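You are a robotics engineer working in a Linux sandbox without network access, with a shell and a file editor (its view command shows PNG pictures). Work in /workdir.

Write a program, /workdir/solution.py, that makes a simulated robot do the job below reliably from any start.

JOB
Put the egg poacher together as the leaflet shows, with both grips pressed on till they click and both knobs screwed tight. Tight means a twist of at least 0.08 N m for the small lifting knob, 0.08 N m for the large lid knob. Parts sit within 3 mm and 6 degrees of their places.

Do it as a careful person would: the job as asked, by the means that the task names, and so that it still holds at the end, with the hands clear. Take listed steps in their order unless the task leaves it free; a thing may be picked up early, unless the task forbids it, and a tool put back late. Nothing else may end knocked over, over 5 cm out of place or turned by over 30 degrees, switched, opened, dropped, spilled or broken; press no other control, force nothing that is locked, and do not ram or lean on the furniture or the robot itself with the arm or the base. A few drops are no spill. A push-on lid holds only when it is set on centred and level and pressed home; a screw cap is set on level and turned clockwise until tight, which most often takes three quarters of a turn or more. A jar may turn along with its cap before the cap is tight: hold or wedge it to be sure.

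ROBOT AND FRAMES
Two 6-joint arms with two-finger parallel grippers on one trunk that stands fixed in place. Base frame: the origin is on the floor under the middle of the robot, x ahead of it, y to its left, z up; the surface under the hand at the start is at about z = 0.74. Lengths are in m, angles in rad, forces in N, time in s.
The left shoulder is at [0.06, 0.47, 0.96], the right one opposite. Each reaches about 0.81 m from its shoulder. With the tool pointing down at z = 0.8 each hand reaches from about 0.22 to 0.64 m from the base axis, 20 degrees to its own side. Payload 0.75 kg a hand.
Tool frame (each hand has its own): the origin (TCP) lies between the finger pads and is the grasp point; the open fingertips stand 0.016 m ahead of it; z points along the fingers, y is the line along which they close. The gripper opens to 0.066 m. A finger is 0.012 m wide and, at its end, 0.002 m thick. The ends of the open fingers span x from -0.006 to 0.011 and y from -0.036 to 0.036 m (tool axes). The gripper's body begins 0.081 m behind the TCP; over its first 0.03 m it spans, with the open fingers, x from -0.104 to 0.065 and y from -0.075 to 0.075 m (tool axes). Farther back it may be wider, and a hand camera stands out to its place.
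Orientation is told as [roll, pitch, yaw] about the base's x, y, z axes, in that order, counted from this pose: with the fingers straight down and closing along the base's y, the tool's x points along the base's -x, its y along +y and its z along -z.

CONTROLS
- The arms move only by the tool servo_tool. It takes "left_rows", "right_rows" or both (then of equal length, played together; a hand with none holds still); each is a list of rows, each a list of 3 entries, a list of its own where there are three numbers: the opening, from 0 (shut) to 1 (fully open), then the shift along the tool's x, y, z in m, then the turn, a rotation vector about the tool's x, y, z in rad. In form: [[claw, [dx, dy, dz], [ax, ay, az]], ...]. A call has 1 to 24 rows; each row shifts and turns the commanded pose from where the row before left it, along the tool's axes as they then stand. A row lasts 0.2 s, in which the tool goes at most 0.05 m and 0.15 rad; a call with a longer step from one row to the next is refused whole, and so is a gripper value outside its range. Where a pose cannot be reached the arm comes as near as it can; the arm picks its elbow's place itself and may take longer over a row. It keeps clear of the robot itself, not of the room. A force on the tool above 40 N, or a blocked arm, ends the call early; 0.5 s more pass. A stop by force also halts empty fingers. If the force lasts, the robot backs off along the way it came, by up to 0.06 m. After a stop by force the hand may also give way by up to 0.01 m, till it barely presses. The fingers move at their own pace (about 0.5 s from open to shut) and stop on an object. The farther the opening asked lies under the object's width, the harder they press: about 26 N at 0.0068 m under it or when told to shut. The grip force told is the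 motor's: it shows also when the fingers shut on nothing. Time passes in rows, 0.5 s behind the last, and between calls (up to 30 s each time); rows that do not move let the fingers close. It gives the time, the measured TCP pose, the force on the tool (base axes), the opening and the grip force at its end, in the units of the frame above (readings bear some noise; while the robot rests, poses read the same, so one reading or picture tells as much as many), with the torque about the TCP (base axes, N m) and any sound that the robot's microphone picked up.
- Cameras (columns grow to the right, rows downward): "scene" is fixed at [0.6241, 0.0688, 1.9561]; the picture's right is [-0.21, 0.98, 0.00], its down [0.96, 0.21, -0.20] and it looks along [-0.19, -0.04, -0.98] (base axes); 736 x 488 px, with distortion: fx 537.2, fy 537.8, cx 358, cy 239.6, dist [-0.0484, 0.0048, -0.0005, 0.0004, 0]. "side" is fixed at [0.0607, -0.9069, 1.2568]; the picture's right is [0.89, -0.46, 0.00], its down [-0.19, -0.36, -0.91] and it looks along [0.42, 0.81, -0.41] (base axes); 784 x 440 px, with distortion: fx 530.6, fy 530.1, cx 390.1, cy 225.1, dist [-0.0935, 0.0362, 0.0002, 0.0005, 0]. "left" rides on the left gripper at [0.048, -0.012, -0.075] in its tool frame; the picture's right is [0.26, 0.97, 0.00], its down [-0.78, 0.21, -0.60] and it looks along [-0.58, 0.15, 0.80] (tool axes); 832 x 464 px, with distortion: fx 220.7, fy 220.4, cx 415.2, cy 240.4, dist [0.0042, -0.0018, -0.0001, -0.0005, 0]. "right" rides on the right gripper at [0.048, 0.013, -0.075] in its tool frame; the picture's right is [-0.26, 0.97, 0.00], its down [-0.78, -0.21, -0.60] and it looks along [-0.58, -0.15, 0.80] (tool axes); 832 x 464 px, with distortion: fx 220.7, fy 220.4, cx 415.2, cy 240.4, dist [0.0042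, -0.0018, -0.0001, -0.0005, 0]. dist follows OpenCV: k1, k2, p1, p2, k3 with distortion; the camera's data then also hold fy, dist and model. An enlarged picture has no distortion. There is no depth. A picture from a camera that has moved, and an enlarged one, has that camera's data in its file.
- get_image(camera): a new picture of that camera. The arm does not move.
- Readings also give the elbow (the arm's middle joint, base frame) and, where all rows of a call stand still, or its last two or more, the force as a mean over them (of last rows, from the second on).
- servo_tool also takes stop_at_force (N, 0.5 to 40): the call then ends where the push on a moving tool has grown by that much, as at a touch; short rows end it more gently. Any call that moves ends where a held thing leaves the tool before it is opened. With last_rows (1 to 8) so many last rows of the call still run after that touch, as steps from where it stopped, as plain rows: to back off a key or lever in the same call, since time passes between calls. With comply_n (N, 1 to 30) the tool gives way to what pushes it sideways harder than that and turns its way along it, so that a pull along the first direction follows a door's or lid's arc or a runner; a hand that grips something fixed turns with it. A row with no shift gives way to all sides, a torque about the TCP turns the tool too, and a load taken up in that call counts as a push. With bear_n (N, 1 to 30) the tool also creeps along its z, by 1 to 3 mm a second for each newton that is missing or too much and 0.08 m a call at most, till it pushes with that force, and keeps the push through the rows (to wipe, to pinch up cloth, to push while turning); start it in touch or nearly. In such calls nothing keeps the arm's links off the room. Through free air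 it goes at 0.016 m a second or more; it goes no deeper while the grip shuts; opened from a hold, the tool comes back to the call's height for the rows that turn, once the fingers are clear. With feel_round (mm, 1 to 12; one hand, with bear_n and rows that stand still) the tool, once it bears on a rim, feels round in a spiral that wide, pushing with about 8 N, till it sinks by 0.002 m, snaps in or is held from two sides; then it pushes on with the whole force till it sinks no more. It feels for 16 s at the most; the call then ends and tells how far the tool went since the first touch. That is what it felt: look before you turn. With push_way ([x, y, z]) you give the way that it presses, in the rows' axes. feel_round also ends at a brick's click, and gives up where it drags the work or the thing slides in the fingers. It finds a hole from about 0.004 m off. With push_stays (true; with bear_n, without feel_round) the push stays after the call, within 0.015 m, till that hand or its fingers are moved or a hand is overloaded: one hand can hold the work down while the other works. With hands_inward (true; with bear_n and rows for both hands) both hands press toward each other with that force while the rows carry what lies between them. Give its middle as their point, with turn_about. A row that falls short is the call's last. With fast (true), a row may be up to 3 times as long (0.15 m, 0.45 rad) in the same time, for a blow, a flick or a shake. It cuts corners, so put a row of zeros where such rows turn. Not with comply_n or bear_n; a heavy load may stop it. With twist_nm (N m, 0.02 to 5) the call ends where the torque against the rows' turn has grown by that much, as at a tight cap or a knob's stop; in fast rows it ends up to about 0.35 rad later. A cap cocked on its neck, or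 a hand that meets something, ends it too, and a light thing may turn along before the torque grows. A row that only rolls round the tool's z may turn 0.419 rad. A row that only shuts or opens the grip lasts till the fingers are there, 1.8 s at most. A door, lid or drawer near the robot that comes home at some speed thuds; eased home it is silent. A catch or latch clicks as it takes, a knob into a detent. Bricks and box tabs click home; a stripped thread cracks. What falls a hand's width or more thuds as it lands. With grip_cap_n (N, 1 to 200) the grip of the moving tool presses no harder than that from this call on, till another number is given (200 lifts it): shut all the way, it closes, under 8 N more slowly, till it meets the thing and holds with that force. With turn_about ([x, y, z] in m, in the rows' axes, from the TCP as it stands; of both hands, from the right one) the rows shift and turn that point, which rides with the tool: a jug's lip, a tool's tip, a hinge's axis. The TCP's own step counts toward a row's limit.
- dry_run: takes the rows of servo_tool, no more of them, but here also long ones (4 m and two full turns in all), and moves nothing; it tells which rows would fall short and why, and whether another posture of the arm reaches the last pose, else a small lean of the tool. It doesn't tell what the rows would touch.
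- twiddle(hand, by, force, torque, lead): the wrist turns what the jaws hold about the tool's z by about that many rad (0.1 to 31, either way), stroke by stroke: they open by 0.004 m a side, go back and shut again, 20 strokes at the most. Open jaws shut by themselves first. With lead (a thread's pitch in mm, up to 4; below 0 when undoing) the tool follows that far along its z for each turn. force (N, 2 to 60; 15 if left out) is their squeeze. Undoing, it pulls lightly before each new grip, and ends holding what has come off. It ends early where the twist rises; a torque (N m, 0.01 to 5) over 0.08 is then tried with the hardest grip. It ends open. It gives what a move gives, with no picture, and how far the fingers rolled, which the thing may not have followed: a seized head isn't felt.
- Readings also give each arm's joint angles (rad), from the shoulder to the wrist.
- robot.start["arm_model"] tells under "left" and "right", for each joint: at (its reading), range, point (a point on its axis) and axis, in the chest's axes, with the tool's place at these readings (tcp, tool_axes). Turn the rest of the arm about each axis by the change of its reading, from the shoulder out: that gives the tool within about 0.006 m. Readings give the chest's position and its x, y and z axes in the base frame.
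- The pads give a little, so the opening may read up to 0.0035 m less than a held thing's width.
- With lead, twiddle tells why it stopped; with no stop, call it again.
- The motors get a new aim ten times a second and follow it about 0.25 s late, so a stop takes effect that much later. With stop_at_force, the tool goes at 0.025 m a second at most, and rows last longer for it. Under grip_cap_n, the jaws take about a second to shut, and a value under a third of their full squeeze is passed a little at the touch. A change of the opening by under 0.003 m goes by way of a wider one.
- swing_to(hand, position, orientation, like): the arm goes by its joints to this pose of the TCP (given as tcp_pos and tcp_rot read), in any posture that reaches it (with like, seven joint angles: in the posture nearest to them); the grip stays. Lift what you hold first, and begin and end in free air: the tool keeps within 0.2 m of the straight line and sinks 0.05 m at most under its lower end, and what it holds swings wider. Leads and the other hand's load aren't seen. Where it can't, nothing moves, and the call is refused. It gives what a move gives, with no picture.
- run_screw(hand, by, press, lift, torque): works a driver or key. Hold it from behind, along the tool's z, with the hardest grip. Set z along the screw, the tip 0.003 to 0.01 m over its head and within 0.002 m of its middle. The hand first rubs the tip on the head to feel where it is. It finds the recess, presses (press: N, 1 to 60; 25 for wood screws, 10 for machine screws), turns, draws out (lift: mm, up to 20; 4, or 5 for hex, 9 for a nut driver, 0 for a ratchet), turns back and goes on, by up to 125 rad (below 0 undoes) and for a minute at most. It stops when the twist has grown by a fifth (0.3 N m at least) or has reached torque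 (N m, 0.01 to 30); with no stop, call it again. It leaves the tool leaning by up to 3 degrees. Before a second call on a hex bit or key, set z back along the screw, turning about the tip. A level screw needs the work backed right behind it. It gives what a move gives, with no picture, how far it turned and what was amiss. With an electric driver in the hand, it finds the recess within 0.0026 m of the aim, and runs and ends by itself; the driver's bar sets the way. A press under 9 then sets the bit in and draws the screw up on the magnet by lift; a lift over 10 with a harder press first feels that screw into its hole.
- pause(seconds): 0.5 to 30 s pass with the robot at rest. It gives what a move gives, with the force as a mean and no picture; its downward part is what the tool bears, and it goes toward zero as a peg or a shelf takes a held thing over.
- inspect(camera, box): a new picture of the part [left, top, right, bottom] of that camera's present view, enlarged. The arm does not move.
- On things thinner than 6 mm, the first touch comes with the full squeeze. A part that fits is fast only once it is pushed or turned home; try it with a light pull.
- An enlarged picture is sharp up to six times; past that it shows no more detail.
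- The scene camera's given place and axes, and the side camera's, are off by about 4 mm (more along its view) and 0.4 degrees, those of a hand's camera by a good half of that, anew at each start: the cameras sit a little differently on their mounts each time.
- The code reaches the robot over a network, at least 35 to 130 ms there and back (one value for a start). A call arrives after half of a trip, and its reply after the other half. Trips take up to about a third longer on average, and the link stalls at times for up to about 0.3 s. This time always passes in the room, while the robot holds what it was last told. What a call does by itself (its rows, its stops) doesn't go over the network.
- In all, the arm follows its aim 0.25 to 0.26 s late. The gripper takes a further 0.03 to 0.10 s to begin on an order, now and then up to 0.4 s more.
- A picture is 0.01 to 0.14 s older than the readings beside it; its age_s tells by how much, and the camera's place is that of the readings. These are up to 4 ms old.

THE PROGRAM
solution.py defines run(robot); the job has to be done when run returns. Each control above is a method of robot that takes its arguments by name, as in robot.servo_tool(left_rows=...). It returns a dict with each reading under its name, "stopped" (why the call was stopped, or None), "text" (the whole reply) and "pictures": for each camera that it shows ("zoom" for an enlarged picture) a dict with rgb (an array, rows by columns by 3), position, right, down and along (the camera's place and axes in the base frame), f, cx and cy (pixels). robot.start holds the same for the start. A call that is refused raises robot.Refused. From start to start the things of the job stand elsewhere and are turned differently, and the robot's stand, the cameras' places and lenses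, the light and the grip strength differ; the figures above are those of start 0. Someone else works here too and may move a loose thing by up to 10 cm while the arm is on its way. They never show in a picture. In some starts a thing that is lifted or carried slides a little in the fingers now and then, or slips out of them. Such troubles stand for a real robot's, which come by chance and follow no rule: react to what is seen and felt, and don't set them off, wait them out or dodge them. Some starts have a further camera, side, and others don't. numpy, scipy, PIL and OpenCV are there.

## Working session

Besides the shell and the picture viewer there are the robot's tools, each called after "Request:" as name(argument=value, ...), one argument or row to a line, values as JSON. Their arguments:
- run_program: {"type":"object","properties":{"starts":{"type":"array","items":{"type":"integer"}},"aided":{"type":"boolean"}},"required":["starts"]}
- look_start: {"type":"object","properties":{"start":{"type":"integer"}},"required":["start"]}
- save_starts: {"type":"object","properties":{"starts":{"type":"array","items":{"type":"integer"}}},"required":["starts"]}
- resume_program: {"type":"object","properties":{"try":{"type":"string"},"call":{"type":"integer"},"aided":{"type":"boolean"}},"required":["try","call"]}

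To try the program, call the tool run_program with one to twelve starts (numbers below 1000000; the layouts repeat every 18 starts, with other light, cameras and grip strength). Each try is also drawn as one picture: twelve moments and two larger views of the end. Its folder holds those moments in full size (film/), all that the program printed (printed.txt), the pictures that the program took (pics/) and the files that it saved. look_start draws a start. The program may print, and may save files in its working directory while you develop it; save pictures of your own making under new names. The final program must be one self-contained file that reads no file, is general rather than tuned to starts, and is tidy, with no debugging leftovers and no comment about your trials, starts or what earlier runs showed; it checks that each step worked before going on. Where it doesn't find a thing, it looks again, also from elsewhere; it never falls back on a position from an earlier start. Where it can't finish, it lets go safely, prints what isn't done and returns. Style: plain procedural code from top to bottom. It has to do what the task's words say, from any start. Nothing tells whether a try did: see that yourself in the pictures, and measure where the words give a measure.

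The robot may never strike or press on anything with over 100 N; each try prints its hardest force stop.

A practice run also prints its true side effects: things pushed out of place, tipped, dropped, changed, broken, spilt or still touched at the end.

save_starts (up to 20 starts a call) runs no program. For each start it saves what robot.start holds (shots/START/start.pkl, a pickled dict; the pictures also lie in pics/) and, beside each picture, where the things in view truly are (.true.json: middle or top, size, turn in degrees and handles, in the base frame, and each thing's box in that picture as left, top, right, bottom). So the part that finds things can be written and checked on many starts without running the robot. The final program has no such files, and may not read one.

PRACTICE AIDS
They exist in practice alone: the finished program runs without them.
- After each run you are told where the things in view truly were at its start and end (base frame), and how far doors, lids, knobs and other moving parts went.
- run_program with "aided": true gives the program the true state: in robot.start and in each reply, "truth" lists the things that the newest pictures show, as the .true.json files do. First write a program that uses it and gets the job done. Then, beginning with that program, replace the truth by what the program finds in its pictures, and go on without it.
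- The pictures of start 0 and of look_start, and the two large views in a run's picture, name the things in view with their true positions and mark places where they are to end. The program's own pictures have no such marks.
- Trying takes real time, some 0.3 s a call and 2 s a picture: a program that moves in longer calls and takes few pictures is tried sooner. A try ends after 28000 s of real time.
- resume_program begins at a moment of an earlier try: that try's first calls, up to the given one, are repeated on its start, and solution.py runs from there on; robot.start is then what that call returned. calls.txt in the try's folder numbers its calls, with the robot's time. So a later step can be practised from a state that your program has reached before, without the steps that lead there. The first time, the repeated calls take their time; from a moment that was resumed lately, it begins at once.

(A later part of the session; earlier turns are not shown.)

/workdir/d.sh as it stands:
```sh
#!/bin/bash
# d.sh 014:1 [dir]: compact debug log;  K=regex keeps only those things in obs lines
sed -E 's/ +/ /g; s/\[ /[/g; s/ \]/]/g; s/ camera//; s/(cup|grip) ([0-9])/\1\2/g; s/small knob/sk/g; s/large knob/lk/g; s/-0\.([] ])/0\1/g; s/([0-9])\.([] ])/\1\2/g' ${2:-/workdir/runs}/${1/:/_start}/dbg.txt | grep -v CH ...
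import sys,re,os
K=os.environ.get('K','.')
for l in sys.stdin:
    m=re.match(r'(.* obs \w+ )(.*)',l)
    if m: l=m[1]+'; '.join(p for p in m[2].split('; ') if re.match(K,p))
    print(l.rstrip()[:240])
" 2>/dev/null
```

Request:
run_program(
  starts=[730742,491238,197585,173670,313014,78627,357296,966046,713255,801531,400399,79678],
)

```text
start 730742: the program ran to its end; ended at 946 s after 633 calls; force stops 0; side effects: none; picture: runs/032_start730742/film.png
truly, at the start (base frame, m): poaching pan middle [0.565, 0.025, 0.784], turned -90.0 degrees; cup plate middle [0.628, 0.394, 0.764], turned -13.0 degrees; poaching cup middle [0.392, 0.34, 0.776], turned 90.0 degrees; poaching cup middle [0.392, 0.24, 0.776], turned 90.0 degrees; poaching cup middle [0.354, 0.15, 0.776], turned -77.0 degrees; poaching cup middle [0.392, -0.09, 0.776], turned -90.0 degrees; poaching cup middle [0.392, -0.19, 0.776], turned -90.0 degrees; poaching cup middle [0.373, -0.282, 0.776], turned 111.0 degrees; poacher lid middle [0.594, -0.294, 0.787], turned -171.0 degrees; pan grip middle [0.446, 0.433, 0.763], turned -158.0 degrees; pan grip middle [0.37, -0.476, 0.751], turned 85.0 degrees; small lifting knob middle [0.335, 0.036, 0.753], turned 165.0 degrees; large lid knob middle [0.39, -0.011, 0.766], turned -90.0 degrees; long beech board middle [0.52, 0.025, 0.746], turned -90.0 degrees
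truly, at the end (base frame, m): poaching pan middle [0.551, 0.027, 0.784], turned -90.0 degrees; cup plate middle [0.551, 0.028, 0.811], turned -150.0 degrees; poaching cup middle [0.588, 0.095, 0.799], turned 60.0 degrees; poaching cup middle [0.512, 0.093, 0.799], turned 119.0 degrees; poaching cup middle [0.627, 0.029, 0.799], turned 1.0 degrees; poaching cup middle [0.514, -0.037, 0.799], turned -120.0 degrees; poaching cup middle [0.588, -0.038, 0.799], turned -60.0 degrees; poaching cup middle [0.474, 0.028, 0.799], turned 180.0 degrees; poacher lid middle [0.55, 0.028, 0.844], turned -138.0 degrees; pan grip middle [0.55, 0.177, 0.814], turned -90.0 degrees; pan grip middle [0.551, -0.123, 0.814], turned -89.0 degrees; small lifting knob middle [0.551, 0.028, 0.827], turned 59.0 degrees; large lid knob middle [0.55, 0.028, 0.884], turned -132.0 degrees
The poacher is put together.

start 491238: the program ran to its end; ended at 874 s after 587 calls; force stops 0; side effects: none; picture: runs/032_start491238/film.png
truly, at the start (base frame, m): poaching pan middle [0.523, 0.033, 0.784], turned -91.0 degrees; cup plate middle [0.549, 0.398, 0.764], turned 91.0 degrees; poaching cup middle [0.343, 0.387, 0.776], turned 170.0 degrees; poaching cup middle [0.353, 0.25, 0.776], turned 89.0 degrees; poaching cup middle [0.351, 0.15, 0.776], turned 89.0 degrees; poaching cup middle [0.348, -0.08, 0.776], turned -91.0 degrees; poaching cup middle [0.347, -0.18, 0.776], turned -91.0 degrees; poaching cup middle [0.309, -0.288, 0.776], turned 94.0 degrees; poacher lid middle [0.576, -0.344, 0.786], turned -1.0 degrees; pan grip middle [0.323, 0.476, 0.763], turned -113.0 degrees; pan grip middle [0.317, -0.375, 0.763], turned -78.0 degrees; small lifting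 knob middle [0.326, 0.08, 0.765], turned 55.0 degrees; large lid knob middle [0.347, -0.001, 0.766], turned -91.0 degrees; long beech board middle [0.478, 0.033, 0.746], turned -91.0 degrees
truly, at the end (base frame, m): poaching pan middle [0.515, 0.034, 0.784], turned -90.0 degrees; cup plate middle [0.514, 0.035, 0.811], turned 31.0 degrees; poaching cup middle [0.59, 0.037, 0.799], turned 2.0 degrees; poaching cup middle [0.475, 0.1, 0.799], turned 121.0 degrees; poaching cup middle [0.551, 0.101, 0.799], turned 59.0 degrees; poaching cup middle [0.477, -0.031, 0.799], turned -119.0 degrees; poaching cup middle [0.552, -0.031, 0.799], turned -59.0 degrees; poaching cup middle [0.438, 0.034, 0.799], turned -178.0 degrees; poacher lid middle [0.514, 0.035, 0.844], turned 44.0 degrees; pan grip middle [0.515, 0.184, 0.814], turned 90.0 degrees; pan grip middle [0.515, -0.116, 0.814], turned 90.0 degrees; small lifting knob middle [0.514, 0.035, 0.827], turned -65.0 degrees; large lid knob middle [0.514, 0.035, 0.884], turned -150.0 degrees; long beech board middle [0.478, 0.033, 0.746], turned -91.0 degrees
The poacher is put together.

start 197585: the program ran to its end; ended at 920 s after 628 calls; force stops 0; side effects: none; picture: runs/032_start197585/film.png
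truly, at the start (base frame, m): poaching pan middle [0.515, 0.025, 0.784], turned -90.0 degrees; cup plate middle [0.567, 0.384, 0.764], turned 178.0 degrees; poaching cup middle [0.321, 0.408, 0.776], turned 86.0 degrees; poaching cup middle [0.342, 0.24, 0.776], turned 90.0 degrees; poaching cup middle [0.33, 0.132, 0.776], turned -99.0 degrees; poaching cup middle [0.342, -0.09, 0.776], turned -90.0 degrees; poaching cup middle [0.31, -0.18, 0.776], turned 98.0 degrees; poaching cup middle [0.311, -0.288, 0.776], turned -140.0 degrees; poacher lid middle [0.527, -0.362, 0.787], turned 4.0 degrees; pan grip middle [0.391, 0.499, 0.758], turned -58.0 degrees; pan grip middle [0.308, -0.441, 0.759], turned -155.0 degrees; small lifting knob middle [0.528, 0.22, 0.765], turned 166.0 degrees; large lid knob middle [0.34, -0.011, 0.766], turned -90.0 degrees; long beech board middle [0.47, 0.025, 0.746], turned -90.0 degrees
truly, at the end (base frame, m): poaching pan middle [0.508, 0.028, 0.784], turned -89.0 degrees; cup plate middle [0.507, 0.029, 0.811], turned 31.0 degrees; poaching cup middle [0.468, 0.093, 0.799], turned 121.0 degrees; poaching cup middle [0.543, 0.095, 0.799], turned 62.0 degrees; poaching cup middle [0.582, 0.031, 0.799], turned 0.0 degrees; poaching cup middle [0.544, -0.037, 0.799], turned -59.0 degrees; poaching cup middle [0.431, 0.028, 0.799], turned -179.0 degrees; poaching cup middle [0.47, -0.037, 0.799], turned -119.0 degrees; poacher lid middle [0.506, 0.03, 0.844], turned -59.0 degrees; pan grip middle [0.504, 0.178, 0.814], turned -89.0 degrees; pan grip middle [0.511, -0.122, 0.814], turned -88.0 degrees; small lifting knob middle [0.507, 0.029, 0.827], turned 122.0 degrees; large lid knob middle [0.506, 0.03, 0.884], turned -169.0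 degrees; long beech board middle [0.47, 0.025, 0.746], turned -90.0 degrees
Trying again: the cup 2 is not where it was.
The poacher is put together.

start 173670: the program ran to its end; ended at 971 s after 639 calls; force stops 0; side effects: none; picture: runs/032_start173670/film.png
truly, at the start (base frame, m): poaching pan middle [0.515, 0.025, 0.784], turned -90.0 degrees; cup plate middle [0.55, 0.379, 0.764], turned 155.0 degrees; poaching cup middle [0.319, 0.347, 0.776], turned 101.0 degrees; poaching cup middle [0.327, 0.245, 0.776], turned -21.0 degrees; poaching cup middle [0.342, 0.14, 0.776], turned 90.0 degrees; poaching cup middle [0.342, -0.09, 0.776], turned -90.0 degrees; poaching cup middle [0.342, -0.19, 0.776], turned -90.0 degrees; poaching cup middle [0.312, -0.307, 0.776], turned 56.0 degrees; poacher lid middle [0.515, -0.293, 0.787], turned -90.0 degrees; pan grip middle [0.274, 0.466, 0.753], turned -69.0 degrees; pan grip middle [0.336, -0.412, 0.763], turned 14.0 degrees; small lifting knob middle [0.34, 0.061, 0.765], turned -90.0 degrees; large lid knob middle [0.34, -0.011, 0.766], turned -90.0 degrees; long beech board middle [0.47, 0.025, 0.746], turned -90.0 degrees
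truly, at the end (base frame, m): poaching pan middle [0.506, 0.027, 0.784], turned -90.0 degrees; cup plate middle [0.506, 0.028, 0.811], turned 90.0 degrees; poaching cup middle [0.468, 0.094, 0.799], turned 120.0 degrees; poaching cup middle [0.582, 0.029, 0.799], turned 0.0 degrees; poaching cup middle [0.543, 0.093, 0.799], turned 60.0 degrees; poaching cup middle [0.468, -0.038, 0.799], turned -120.0 degrees; poaching cup middle [0.545, -0.037, 0.799], turned -59.0 degrees; poaching cup middle [0.431, 0.028, 0.799], turned -180.0 degrees; poacher lid middle [0.505, 0.028, 0.844], turned -48.0 degrees; pan grip middle [0.505, 0.177, 0.814], turned -90.0 degrees; pan grip middle [0.507, -0.123, 0.814], turned 90.0 degrees; small lifting knob middle [0.506, 0.028, 0.827], turned 151.0 degrees; large lid knob middle [0.505, 0.028, 0.884], turned -123.0 degrees; long beech board middle [0.47, 0.025, 0.746], turned -90.0 degrees
The poacher is put together.

start 313014: the program ran to its end; ended at 942 s after 637 calls; force stops 0; side effects: none; picture: runs/032_start313014/film.png
truly, at the start (base frame, m): poaching pan middle [0.512, 0.025, 0.784], turned -89.0 degrees; cup plate middle [0.559, 0.359, 0.764], turned 6.0 degrees; poaching cup middle [0.315, 0.371, 0.776], turned 67.0 degrees; poaching cup middle [0.315, 0.259, 0.776], turned 176.0 degrees; poaching cup middle [0.323, 0.08, 0.776], turned -143.0 degrees; poaching cup middle [0.31, -0.096, 0.776], turned -3.0 degrees; poaching cup middle [0.342, -0.192, 0.776], turned -89.0 degrees; poaching cup middle [0.334, -0.289, 0.776], turned -99.0 degrees; poacher lid middle [0.528, -0.382, 0.787], turned 92.0 degrees; pan grip middle [0.351, 0.568, 0.751], turned 135.0 degrees; pan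 grip middle [0.315, -0.373, 0.763], turned 114.0 degrees; small lifting knob middle [0.42, -0.181, 0.765], turned 68.0 degrees; large lid knob middle [0.335, 0.176, 0.766], turned -80.0 degrees; long beech board middle [0.467, 0.025, 0.746], turned -89.0 degrees
truly, at the end (base frame, m): poaching pan middle [0.506, 0.025, 0.784], turned -88.0 degrees; cup plate middle [0.505, 0.027, 0.811], turned -148.0 degrees; poaching cup middle [0.467, 0.091, 0.799], turned 122.0 degrees; poaching cup middle [0.581, 0.03, 0.799], turned 2.0 degrees; poaching cup middle [0.541, 0.094, 0.799], turned 62.0 degrees; poaching cup middle [0.43, 0.025, 0.799], turned -179.0 degrees; poaching cup middle [0.47, -0.04, 0.799], turned -116.0 degrees; poaching cup middle [0.543, -0.037, 0.799], turned -58.0 degrees; poacher lid middle [0.505, 0.027, 0.844], turned 68.0 degrees; pan grip middle [0.5, 0.175, 0.814], turned 92.0 degrees; pan grip middle [0.512, -0.125, 0.814], turned 92.0 degrees; small lifting knob middle [0.505, 0.027, 0.827], turned -92.0 degrees; large lid knob middle [0.505, 0.027, 0.884], turned -31.0 degrees; long beech board middle [0.467, 0.025, 0.746], turned -89.0 degrees
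Trying again: the cup 1 is not where it was.
The poacher is put together.

start 78627: the program ran to its end; ended at 927 s after 680 calls; force stops 0; side effects: none; picture: runs/032_start78627/film.png
truly, at the start (base frame, m): poaching pan middle [0.528, 0.062, 0.784], turned -93.0 degrees; cup plate middle [0.537, 0.404, 0.764], turned 104.0 degrees; poaching cup middle [0.342, 0.34, 0.776], turned 90.0 degrees; poaching cup middle [0.342, 0.24, 0.776], turned 90.0 degrees; poaching cup middle [0.342, 0.14, 0.776], turned 90.0 degrees; poaching cup middle [0.342, -0.09, 0.776], turned -90.0 degrees; poaching cup middle [0.342, -0.19, 0.776], turned -90.0 degrees; poaching cup middle [0.358, -0.294, 0.776], turned 153.0 degrees; poacher lid middle [0.587, -0.364, 0.785], turned -104.0 degrees; pan grip middle [0.346, 0.53, 0.751], turned -75.0 degrees; pan grip middle [0.355, -0.48, 0.751], turned 140.0 degrees; small lifting knob middle [0.34, 0.061, 0.765], turned -90.0 degrees; large lid knob middle [0.51, -0.157, 0.766], turned 93.0 degrees; long beech board middle [0.47, 0.025, 0.746], turned -90.0 degrees
truly, at the end (base frame, m): poaching pan middle [0.521, 0.064, 0.784], turned -92.0 degrees; cup plate middle [0.52, 0.065, 0.811], turned 28.0 degrees; poaching cup middle [0.444, 0.069, 0.799], turned 178.0 degrees; poaching cup middle [0.56, 0.129, 0.799], turned 58.0 degrees; poaching cup middle [0.595, 0.062, 0.799], turned -2.0 degrees; poaching cup middle [0.48, 0.001, 0.799], turned -122.0 degrees; poaching cup middle [0.484, 0.132, 0.799], turned 117.0 degrees; poaching cup middle [0.554, -0.001, 0.799], turned -61.0 degrees; poacher lid middle [0.52, 0.065, 0.844], turned -49.0 degrees; pan grip middle [0.526, 0.214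, 0.814], turned -93.0 degrees; pan grip middle [0.515, -0.086, 0.814], turned -91.0 degrees; small lifting knob middle [0.52, 0.065, 0.827], turned 163.0 degrees; large lid knob middle [0.52, 0.065, 0.884], turned 46.0 degrees; long beech board middle [0.47, 0.025, 0.746], turned -90.0 degrees
The poacher is put together.

start 357296: the program ran to its end; ended at 932 s after 640 calls; force stops 0; side effects: none; picture: runs/032_start357296/film.png
truly, at the start (base frame, m): poaching pan middle [0.565, 0.025, 0.784], turned -90.0 degrees; cup plate middle [0.628, 0.394, 0.764], turned -13.0 degrees; poaching cup middle [0.392, 0.34, 0.776], turned 90.0 degrees; poaching cup middle [0.392, 0.24, 0.776], turned 90.0 degrees; poaching cup middle [0.354, 0.15, 0.776], turned -77.0 degrees; poaching cup middle [0.392, -0.09, 0.776], turned -90.0 degrees; poaching cup middle [0.392, -0.19, 0.776], turned -90.0 degrees; poaching cup middle [0.373, -0.282, 0.776], turned 111.0 degrees; poacher lid middle [0.594, -0.294, 0.787], turned -171.0 degrees; pan grip middle [0.446, 0.433, 0.763], turned -158.0 degrees; pan grip middle [0.37, -0.476, 0.751], turned 85.0 degrees; small lifting knob middle [0.335, 0.036, 0.753], turned 165.0 degrees; large lid knob middle [0.39, -0.011, 0.766], turned -90.0 degrees; long beech board middle [0.52, 0.025, 0.746], turned -90.0 degrees
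truly, at the end (base frame, m): poaching pan middle [0.552, 0.028, 0.784], turned -90.0 degrees; cup plate middle [0.551, 0.029, 0.811], turned -150.0 degrees; poaching cup middle [0.511, 0.094, 0.799], turned 121.0 degrees; poaching cup middle [0.588, 0.096, 0.799], turned 57.0 degrees; poaching cup middle [0.626, 0.031, 0.799], turned 1.0 degrees; poaching cup middle [0.513, -0.036, 0.799], turned -120.0 degrees; poaching cup middle [0.589, -0.036, 0.799], turned -61.0 degrees; poaching cup middle [0.475, 0.03, 0.799], turned -180.0 degrees; poacher lid middle [0.551, 0.03, 0.844], turned 119.0 degrees; pan grip middle [0.551, 0.178, 0.814], turned -91.0 degrees; pan grip middle [0.552, -0.122, 0.814], turned -90.0 degrees; small lifting knob middle [0.551, 0.029, 0.827], turned 59.0 degrees; large lid knob middle [0.551, 0.03, 0.884], turned -162.0 degrees
The poacher is put together.

start 966046: the program ran to its end; ended at 906 s after 615 calls; force stops 0; side effects: none; picture: runs/032_start966046/film.png
truly, at the start (base frame, m): poaching pan middle [0.473, 0.077, 0.784], turned -90.0 degrees; cup plate middle [0.475, 0.392, 0.764], turned -90.0 degrees; poaching cup middle [0.299, 0.392, 0.776], turned 90.0 degrees; poaching cup middle [0.299, 0.292, 0.776], turned 90.0 degrees; poaching cup middle [0.3, 0.192, 0.776], turned 90.0 degrees; poaching cup middle [0.3, -0.038, 0.776], turned -90.0 degrees; poaching cup middle [0.3, -0.138, 0.776], turned -90.0 degrees; poaching cup middle [0.3, -0.238, 0.776], turned -90.0 degrees; poacher lid middle [0.547, -0.298, 0.785], turned -91.0 degrees; pan grip middle [0.307, 0.522, 0.763], turned -60.0 degrees; pan grip middle [0.363, -0.402, 0.758], turned -165.0 degrees; small lifting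 knob middle [0.365, -0.151, 0.765], turned -115.0 degrees; large lid knob middle [0.298, 0.041, 0.766], turned -90.0 degrees; long beech board middle [0.428, 0.077, 0.746], turned -90.0 degrees; egg poacher leaflet middle [0.757, 0.066, 0.873], turned -98.0 degrees
truly, at the end (base frame, m): poaching pan middle [0.469, 0.08, 0.784], turned -90.0 degrees; cup plate middle [0.468, 0.081, 0.811], turned -150.0 degrees; poaching cup middle [0.393, 0.08, 0.799], turned -179.0 degrees; poaching cup middle [0.505, 0.146, 0.799], turned 60.0 degrees; poaching cup middle [0.544, 0.081, 0.799], turned 0.0 degrees; poaching cup middle [0.43, 0.015, 0.799], turned -120.0 degrees; poaching cup middle [0.505, 0.016, 0.799], turned -59.0 degrees; poaching cup middle [0.43, 0.145, 0.799], turned 120.0 degrees; poacher lid middle [0.468, 0.081, 0.844], turned -9.0 degrees; pan grip middle [0.469, 0.23, 0.814], turned 90.0 degrees; pan grip middle [0.469, -0.07, 0.814], turned -89.0 degrees; small lifting knob middle [0.468, 0.081, 0.827], turned 113.0 degrees; large lid knob middle [0.468, 0.081, 0.884], turned -128.0 degrees; long beech board middle [0.428, 0.077, 0.746], turned -90.0 degrees
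The poacher is put together.

start 713255: the program ran to its end; ended at 1075 s after 732 calls; force stops 0; side effects: none; picture: runs/032_start713255/film.png
truly, at the start (base frame, m): poaching pan middle [0.565, 0.075, 0.784], turned -90.0 degrees; cup plate middle [0.595, 0.424, 0.764], turned 87.0 degrees; poaching cup middle [0.378, 0.458, 0.776], turned 151.0 degrees; poaching cup middle [0.378, 0.292, 0.776], turned 56.0 degrees; poaching cup middle [0.353, 0.148, 0.776], turned -88.0 degrees; poaching cup middle [0.392, -0.04, 0.776], turned -90.0 degrees; poaching cup middle [0.382, -0.25, 0.776], turned -17.0 degrees; poaching cup middle [0.355, -0.401, 0.764], turned 0.0 degrees; poacher lid middle [0.614, -0.295, 0.787], turned 173.0 degrees; pan grip middle [0.427, 0.563, 0.751], turned 7.0 degrees; pan grip middle [0.42, -0.167, 0.763], turned 112.0 degrees; small lifting knob middle [0.329, 0.08, 0.753], turned -102.0 degrees; large lid knob middle [0.39, 0.039, 0.766], turned -90.0 degrees; long beech board middle [0.52, 0.075, 0.746], turned -90.0 degrees
truly, at the end (base frame, m): poaching pan middle [0.558, 0.018, 0.784], turned -86.0 degrees; cup plate middle [0.558, 0.018, 0.811], turned -146.0 degrees; poaching cup middle [0.601, -0.043, 0.799], turned -55.0 degrees; poaching cup middle [0.634, 0.024, 0.799], turned 5.0 degrees; poaching cup middle [0.592, 0.086, 0.799], turned 64.0 degrees; poaching cup middle [0.483, 0.013, 0.799], turned -176.0 degrees; poaching cup middle [0.515, 0.081, 0.799], turned 125.0 degrees; poaching cup middle [0.525, -0.05, 0.799], turned -116.0 degrees; poacher lid middle [0.556, 0.019, 0.844], turned 151.0 degrees; pan grip middle [0.546, 0.167, 0.814], turned -86.0 degrees; pan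 grip middle [0.569, -0.132, 0.814], turned 94.0 degrees; small lifting knob middle [0.558, 0.018, 0.827], turned 53.0 degrees; large lid knob middle [0.556, 0.019, 0.884], turned -143.0 degrees; long beech board middle [0.52, 0.075, 0.746], turned -90.0 degrees
Trying again: no hand can bring the cup 2 to its place.
The poacher is put together.

start 801531: the program ran to its end; ended at 1006 s after 683 calls; force stops 0; side effects: none; picture: runs/032_start801531/film.png
truly, at the start (base frame, m): poaching pan middle [0.51, 0.019, 0.784], turned -90.0 degrees; cup plate middle [0.539, 0.341, 0.764], turned -18.0 degrees; poaching cup middle [0.321, 0.34, 0.776], turned -19.0 degrees; poaching cup middle [0.339, 0.235, 0.776], turned 90.0 degrees; poaching cup middle [0.338, 0.135, 0.776], turned 90.0 degrees; poaching cup middle [0.337, -0.095, 0.776], turned -90.0 degrees; poaching cup middle [0.319, -0.194, 0.776], turned -1.0 degrees; poaching cup middle [0.335, -0.295, 0.776], turned -90.0 degrees; poacher lid middle [0.552, -0.375, 0.786], turned 159.0 degrees; pan grip middle [0.309, 0.502, 0.753], turned 105.0 degrees; pan grip middle [0.309, -0.407, 0.763], turned -169.0 degrees; small lifting knob middle [0.301, 0.066, 0.765], turned -82.0 degrees; large lid knob middle [0.335, -0.016, 0.766], turned -90.0 degrees; long beech board middle [0.465, 0.02, 0.746], turned -90.0 degrees
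truly, at the end (base frame, m): poaching pan middle [0.503, 0.021, 0.784], turned -89.0 degrees; cup plate middle [0.503, 0.021, 0.811], turned 150.0 degrees; poaching cup middle [0.579, 0.02, 0.799], turned 0.0 degrees; poaching cup middle [0.54, 0.087, 0.799], turned 60.0 degrees; poaching cup middle [0.466, 0.087, 0.799], turned 119.0 degrees; poaching cup middle [0.54, -0.045, 0.799], turned -61.0 degrees; poaching cup middle [0.428, 0.022, 0.799], turned -180.0 degrees; poaching cup middle [0.465, -0.045, 0.799], turned -118.0 degrees; poacher lid middle [0.503, 0.021, 0.844], turned 129.0 degrees; pan grip middle [0.501, 0.17, 0.814], turned -89.0 degrees; pan grip middle [0.506, -0.129, 0.814], turned -89.0 degrees; small lifting knob middle [0.503, 0.021, 0.827], turned 126.0 degrees; large lid knob middle [0.503, 0.021, 0.884], turned -132.0 degrees; long beech board middle [0.465, 0.02, 0.746], turned -90.0 degrees
Trying again: the cup 4 is not where it was.
The poacher is put together.

start 400399: the program ran to its end; ended at 905 s after 653 calls; force stops 0; side effects: none; picture: runs/032_start400399/film.png
truly, at the start (base frame, m): poaching pan middle [0.529, 0.025, 0.784], turned -88.0 degrees; cup plate middle [0.522, 0.34, 0.764], turned -88.0 degrees; poaching cup middle [0.319, 0.507, 0.764], turned 106.0 degrees; poaching cup middle [0.349, 0.235, 0.776], turned 92.0 degrees; poaching cup middle [0.324, 0.097, 0.776], turned -17.0 degrees; poaching cup middle [0.359, -0.095, 0.776], turned -88.0 degrees; poaching cup middle [0.397, -0.19, 0.776], turned 177.0 degrees; poaching cup middle [0.372, -0.319, 0.776], turned 85.0 degrees; poacher lid middle [0.568, -0.4, 0.786], turned 92.0 degrees; pan grip middle [0.329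, 0.389, 0.763], turned 43.0 degrees; pan grip middle [0.364, -0.452, 0.759], turned 152.0 degrees; small lifting knob middle [0.47, -0.182, 0.765], turned 49.0 degrees; large lid knob middle [0.329, -0.013, 0.766], turned 113.0 degrees; long beech board middle [0.484, 0.024, 0.746], turned -88.0 degrees
truly, at the end (base frame, m): poaching pan middle [0.526, 0.027, 0.784], turned -87.0 degrees; cup plate middle [0.525, 0.027, 0.811], turned 92.0 degrees; poaching cup middle [0.486, 0.091, 0.799], turned 121.0 degrees; poaching cup middle [0.561, 0.094, 0.799], turned 63.0 degrees; poaching cup middle [0.6, 0.032, 0.799], turned 2.0 degrees; poaching cup middle [0.449, 0.024, 0.799], turned -178.0 degrees; poaching cup middle [0.49, -0.04, 0.799], turned -118.0 degrees; poaching cup middle [0.566, -0.037, 0.799], turned -58.0 degrees; poacher lid middle [0.525, 0.028, 0.844], turned 163.0 degrees; pan grip middle [0.519, 0.176, 0.814], turned -88.0 degrees; pan grip middle [0.533, -0.123, 0.814], turned -87.0 degrees; small lifting knob middle [0.525, 0.027, 0.827], turned -100.0 degrees; large lid knob middle [0.525, 0.028, 0.884], turned 79.0 degrees; long beech board middle [0.484, 0.024, 0.746], turned -88.0 degrees
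The poacher is put together.

start 79678: the program ran to its end; ended at 879 s after 639 calls; force stops 0; side effects: none; picture: runs/032_start79678/film.png
truly, at the start (base frame, m): poaching pan middle [0.522, 0.021, 0.784], turned -92.0 degrees; cup plate middle [0.587, 0.421, 0.764], turned -50.0 degrees; poaching cup middle [0.36, 0.342, 0.776], turned 88.0 degrees; poaching cup middle [0.357, 0.242, 0.776], turned 88.0 degrees; poaching cup middle [0.329, 0.15, 0.776], turned 18.0 degrees; poaching cup middle [0.345, -0.088, 0.776], turned -92.0 degrees; poaching cup middle [0.341, -0.188, 0.776], turned -92.0 degrees; poaching cup middle [0.338, -0.288, 0.776], turned -92.0 degrees; poacher lid middle [0.511, -0.297, 0.787], turned -92.0 degrees; pan grip middle [0.376, 0.486, 0.761], turned 157.0 degrees; pan grip middle [0.338, -0.378, 0.763], turned -92.0 degrees; small lifting knob middle [0.323, 0.052, 0.765], turned -26.0 degrees; large lid knob middle [0.346, -0.009, 0.766], turned -92.0 degrees; long beech board middle [0.477, 0.023, 0.746], turned -92.0 degrees
truly, at the end (base frame, m): poaching pan middle [0.516, 0.024, 0.784], turned -92.0 degrees; cup plate middle [0.515, 0.025, 0.811], turned 147.0 degrees; poaching cup middle [0.48, 0.092, 0.799], turned 119.0 degrees; poaching cup middle [0.589, 0.021, 0.799], turned -4.0 degrees; poaching cup middle [0.556, 0.089, 0.799], turned 59.0 degrees; poaching cup middle [0.473, -0.037, 0.799], turned -123.0 degrees; poaching cup middle [0.439, 0.029, 0.799], turned 177.0 degrees; poaching cup middle [0.548, -0.043, 0.799], turned -63.0 degrees; poacher lid middle [0.515, 0.026, 0.844], turned -155.0 degrees; pan grip middle [0.522, 0.174, 0.814], turned 87.0 degrees; pan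 grip middle [0.51, -0.126, 0.814], turned 88.0 degrees; small lifting knob middle [0.515, 0.025, 0.827], turned -134.0 degrees; large lid knob middle [0.515, 0.026, 0.884], turned -140.0 degrees; long beech board middle [0.477, 0.023, 0.746], turned -92.0 degrees
The poacher is put together.
```

```bash
cd /workdir && cp -r src src_v10; K='zzz' ./d.sh 032:713255 | grep -vE " obs |lined|enter|push|stroke|gap|cand|other" | grep -B14 -A16 MISHAP | cut -c1-230
```

```text
[451 669s] PLAN cup4 right cost 5.4 pitch 30
[460 683s] lift [0 0 20]
[462 684s] inhand [0.49 -0.73 0.74 0.78 0.16 -0.4] 0.0029
[480 703s] seated d [-0.1 -1.2 0.2 0 0.3 -0.1] F [-0.6, 0.3, 2.0] [-0.07, 0.06, -0.02] w 0.0029
[484 707s] MISS cup4 [0.42 0.25 0.17 0.63]
[484 707s] CUPS cup2 inf right | [0.7 0.2 0.2 0.3]; [1.8 0.1 0.2 0.1]; [0.4 0.2 0.2 0.6]; [0.8 0.1 0.1 0.9]; [0.9 0 0.2 0.5]
[484 707s] STROKES left [45 2.92 -87.08]
[498 728s] swung0 d [-1.2 0.9 7.9 0.4 -0.7 0.8] F [-5.9, 3.2, -1.7] [-0.03, -0.09, 0.06] w 0.0243
[500 732s] swung d [0.7 0.3 3.7 -0.2 0 -0.1] F [-8.3, 5.4, -1.5] [-0.02, -0.08, 0.02] w 0.0243
[504 734s] plate left -0.4 [0.81 0.11 0.1 0.46]
[507 737s] CUPS cup2 inf right | [0.7 0.2 0.2 0.3]; [1.7 0.1 0.2 0.1]; [0.2 0.3 0.2 0.4]; [0.9 0 0.1 0.9]; [0.9 -0.1 0.3 0.5]
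[507 737s] REST cup2 right cost inf [409.68 455.71 752] 0 0
[507 737s] PUSH cup2 right cost 4.7 [359.99 -401.27 739.92] [-29 -50.23 0]
[528 763s] find cup2 0.87 (array([337., -434., 740]), 3, 0, 0)
[529 763s] MISHAP no hand can bring the cup2 to its place
[534 763s] CUPS cup2 inf right | [0.7 0.2 0.2 0.3]; [1.7 0.2 0.2 0.1]; [0.2 0.3 0.2 0.4]; [0.9 0 0.1 0.9]; [0.9 -0.1 0.3 0.5]
[534 763s] STROKES left [45 3 -87]
[546 793s] swung0 d [-0.6 1.2 5.5 0 0 -0.1] F [-7.0, 4.3, -1.2] [0.03, 0.01, 0.08] w 0.0244
[547 795s] swung d [-0.1 0.9 4.5 0 0.1 -0.3] F [-8.0, 4.9, -1.3] [0.02, 0.0, 0.06] w 0.0244
[551 798s] plate left -0.1 [0.91 0.17 0.38 0.07]
[554 800s] CUPS cup2 25.3 right | [0.6 -0.3 0.2 0.3]; [1.6 0.6 0.6 0.1]; [0.2 0.1 0.4 0.3]; [0.8 0.2 0.4 0.8]; [1 -0.2 0.3 0.5]
[554 800s] REST cup2 right cost inf [409.65 455.76 752] 0 0
[554 800s] PUSH cup2 right cost 4.2 [337.37 -434.37 740] [54.5 19.84 0]
[572 827s] find cup2 0.92 (array([368., -418., 740]), -22, 0, 0)
[573 827s] PLAN cup2 right cost 34.3 pitch 15
[583 843s] lift [0 0 20]
[585 844s] inhand [0.47 0.1 -1.14 -0.24 -0.01 0.17] 0.0031
[605 866s] seated d [-0.5 0 0.4 -0.1 0.5 -0.8] F [-7.2, -6.6, 0.9] [0.07, -0.04, -0.06] w 0.0031
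[609 870s] MISS cup2 [0.1 -0.16 0.4 0.76]
[609 870s] STEP fit_lid
[609 870s] PLAN lid right cost 1.0 pitch 45
```

```bash
cd /workdir && for s in 197585:cup2 313014:cup1 801531:cup4; do n=${s%:*}; c=${s#*:}; echo == $n; K=$c ./d.sh 032:$n | grep -E "$c|MISHAP" | grep -vE "CUPS|other" | grep -E -B3 -A0 "MISHAP|find" | cut -c1-150; done; grep -h FINAL runs/032_*/dbg.txt | sed 's/  */ /g' | cut -c1-420
```

```text
== 197585
[10 6s] cand cup2 0.98 [317 -289 755] 0
[10 6s] find cup2 0.98 (array([317., -289., 752]), -140, 0, 0)
--
[376 570s] obs right cup2 0.97/8
[377 570s] obs rightZ cup2 0.98/8
[379 572s] obs right cup2 0.06/7
[379 572s] MISHAP the cup2 is not where it was
[387 581s] cand cup2 0.99 [365 -327 752] 0
[387 581s] find cup2 0.99 (array([365., -327., 752]), -139, 0, 0)
== 313014
[9 6s] cand cup1 0.95 [313 256 754] 0
[9 6s] find cup1 0.95 (array([314., 258., 752]), 176, 0, 0)
--
[301 500s] obs left cup1 0.96/8
[302 500s] obs leftZ cup1 0.97/8
[304 502s] obs left cup1 0.14/7
[304 502s] MISHAP the cup1 is not where it was
[313 512s] cand cup1 0.96 [407 287 753] 0
[313 512s] find cup1 0.96 (array([407., 287., 752]), 175, 0, 0)
== 801531
[12 6s] cand cup4 0.98 [318 342 755] 0
[12 6s] find cup4 0.98 (array([318., 343., 752]), -18, 0, 0)
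--
[22 34s] obs left cup4 1.00/1
[72 107s] obs left cup4 0.00/1
[76 112s] obs left cup4 0.00/5
[76 112s] MISHAP the cup4 is not where it was
[89 120s] cand cup4 0.96 [370 406 751] 0
[89 120s] find cup4 0.96 (array([370., 405., 752]), -16, 0, 0)
[639 971s] FINAL plate [0.2 0.1 0.2 0.1]; lid [1. 0.1 0.2 5.2]; grip 1 [0.3 0.4 0.4 0.1]; grip 2 [0.1 0.4 0.2 0.5]; cup 1 [1.4 0.2 0.3 0. ]; cup 2 [0.9 0.3 0.2 0.1]; cup 3 [0.8 0.1 0.3 0.1]; cup 4 [0.9 0.1 0.1 0.7]; cup 5 [0.7 0. 0.3 0.4]; cup 6 [0.4 0.2 0.6 0.1]; small knob [ 0.1 -0.1 0.3 0. ]; large knob [0.1 0.3 0.1 0. ] skew -0.1
[628 920s] FINAL plate [ 0.5 -0. 0.1 0.4]; lid [1.8 0.2 0.1 6.4]; grip 1 [0.4 0.4 0.9 0.7]; grip 2 [0.1 0.3 0.9 0.3]; cup 1 [0.3 0.1 0.1 0.2]; cup 2 [0.6 0.3 0.2 0.2]; cup 3 [0.1 0.2 0.1 0. ]; cup 4 [1.9 0.3 0.1 0. ]; cup 5 [0.8 0.1 0.2 0.6]; cup 6 [0.9 0.2 0.2 1. ]; small knob [ 0.2 -0.1 0.1 0. ]; large knob [0. 0.3 0.2 0. ] skew -0.4
[637 942s] FINAL plate [1.1 0.1 0.1 0.2]; lid [1.2 0.7 0. 3.1]; grip 1 [0.1 0.5 0.6 0.2]; grip 2 [0.2 0.4 0.6 0.1]; cup 1 [1. 0.1 0.2 0.3]; cup 2 [1.9 0.1 0.1 0.6]; cup 3 [0.2 0.2 0.1 2.3]; cup 4 [2.2 0.2 0. 0.3]; cup 5 [0.9 0.2 0.2 0.5]; cup 6 [0.8 0.3 0.2 1.7]; small knob [ 0.2 -0.1 0.2 0. ]; large knob [0.1 0.3 0.2 0. ] skew -0.2
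[640 932s] FINAL plate [1.4 0.2 0.2 0. ]; lid [1.8 0.5 0.1 5.1]; grip 1 [0.1 0.6 0.3 0.2]; grip 2 [0.3 0.3 0.2 1. ]; cup 1 [0.9 0.2 0.1 0.3]; cup 2 [0.9 0.3 0.2 2.7]; cup 3 [0.3 0. 0.3 0.4]; cup 4 [1.9 0.2 0.2 0.8]; cup 5 [0.4 0.2 0.4 0.5]; cup 6 [0.3 0.2 0. 1. ]; small knob [ 0.1 -0.1 0.2 0. ]; large knob [0.1 0.2 0.1 0. ] skew -0.0
[653 905s] FINAL plate [0.5 0.1 0.1 0.3]; lid [1.3 0.2 0.1 5.2]; grip 1 [0.1 0.7 0.4 0.1]; grip 2 [0.3 0.2 0.3 0.3]; cup 1 [0.9 0.1 0.1 1.7]; cup 2 [2.1 0.3 0.1 0.6]; cup 3 [0.5 0.5 1.5 2. ]; cup 4 [0.7 0.2 0.3 0.3]; cup 5 [0.6 0.1 0.2 0.5]; cup 6 [0. 0.2 0.1 0.1]; small knob [ 0.1 -0.2 0.2 0. ]; large knob [0.1 0.1 0.2 0. ] skew -0.3
[587 874s] FINAL plate [ 0.9 -0.5 0.3 1. ]; lid [1.4 0.2 0.2 6.9]; grip 1 [0.7 0.7 0.7 0.2]; grip 2 [0.8 0.1 0.8 0.2]; cup 1 [0.9 0.5 0.1 0.8]; cup 2 [0.9 0.2 0.2 0.1]; cup 3 [ 1.5 -0.1 0.2 0.2]; cup 4 [0.9 0.1 0.2 1.8]; cup 5 [0.8 0.1 0.2 0. ]; cup 6 [1. 0.2 0.3 0.9]; small knob [ 0.1 -0.2 0.5 0. ]; large knob [0.2 0.2 0.2 0. ] skew 1.0
[732 1075s] FINAL plate [ 1.1 -0. 0.2 0. ]; lid [1.4 0.2 0.1 1.3]; grip 1 [0.4 0.5 1.4 0.3]; grip 2 [0.1 0.3 0.9 0.1]; cup 1 [0.9 0.2 0.2 0.6]; cup 2 [0.2 0.4 0.3 0.7]; cup 3 [1.6 0.2 0.3 0.2]; cup 4 [0.2 0.4 0.2 0.4]; cup 5 [0.8 0.1 0.1 0.7]; cup 6 [0.8 0. 0.1 0.6]; small knob [ 0.1 -0.1 0.1 0. ]; large knob [0. 0.2 0. 0. ] skew -0.0
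[633 945s] FINAL plate [0.5 0.1 0.1 0.1]; lid [1.3 0.3 0.1 5.5]; grip 1 [0.1 0.6 0.1 0.3]; grip 2 [0.2 0.3 0.2 0.2]; cup 1 [1. 0.1 0.1 0.2]; cup 2 [0.9 0. 0.1 0.1]; cup 3 [1.2 0.2 0.1 0.7]; cup 4 [0.9 0.3 0.4 0.6]; cup 5 [1. 0.5 0.7 0.9]; cup 6 [0.8 0.2 0.1 0.4]; small knob [ 0.1 -0.1 0.2 0. ]; large knob [0. 0.2 0.1 0. ] skew -0.1
[680 927s] FINAL plate [1.4 0.1 0.1 0.1]; lid [1.8 0.3 0.2 7. ]; grip 1 [0.3 0.4 1.3 0.9]; grip 2 [0.2 0.3 0.4 1.1]; cup 1 [1.7 0.3 0. 0.7]; cup 2 [0.8 0.2 0.1 0.2]; cup 3 [0.3 0.2 0.1 0.1]; cup 4 [0.9 0.3 0.1 0.2]; cup 5 [0.9 0.1 0. 0.5]; cup 6 [ 1.1 -0.3 0.4 0.6]; small knob [ 0.1 -0.2 0.2 0. ]; large knob [0.2 0.3 0.1 0. ] skew -0.1
[639 878s] FINAL plate [1.4 0.1 0.2 0.6]; lid [1.5 0.2 0.2 2.8]; grip 1 [0.1 0.9 0.3 0.6]; grip 2 [0.2 0.1 0.2 0.3]; cup 1 [1. 0. 0.1 1.7]; cup 2 [0.9 0.1 0.2 0.4]; cup 3 [ 0.5 -0. 0.1 1.6]; cup 4 [0.9 0.3 0.2 0.3]; cup 5 [1. 0.2 0.2 0.7]; cup 6 [2.1 0.3 0.2 0.1]; small knob [ 0.1 -0.2 0.1 0. ]; large knob [0. 0.2 0.1 0. ] skew -0.6
[683 1006s] FINAL plate [0.5 0.2 0.1 1.3]; lid [1. 0.3 0.1 2.2]; grip 1 [0.4 0.7 0.4 0.1]; grip 2 [0.4 0.2 0.5 0.5]; cup 1 [0.8 0.2 0.2 0.4]; cup 2 [0.5 0.3 0.2 2.4]; cup 3 [1.3 0. 0.1 0.7]; cup 4 [0.8 0.1 0.2 0.1]; cup 5 [0.7 0.2 0.1 0.4]; cup 6 [0.8 0.1 0.1 0.9]; small knob [ 0.1 -0.1 0.2 0. ]; large knob [0. 0.2 0.1 0. ] skew -1.3
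[615 906s] FINAL plate [1. 0.2 0.2 0.3]; lid [1.2 0.4 0. 3. ]; grip 1 [0.3 0.4 0.6 0.7]; grip 2 [0.2 0.5 0.3 0.2]; cup 1 [1.3 0.1 0.1 0.4]; cup 2 [0.8 0.5 0.3 0.1]; cup 3 [1.3 0.2 0.1 0.1]; cup 4 [ 0.9 -0. 0.4 0.1]; cup 5 [0.9 0.2 0.4 0.4]; cup 6 [0.4 0.2 0.3 0. ]; small knob [ 0.1 -0.1 0.2 0. ]; large knob [0.1 0.4 0.2 0. ] skew 0.3
```

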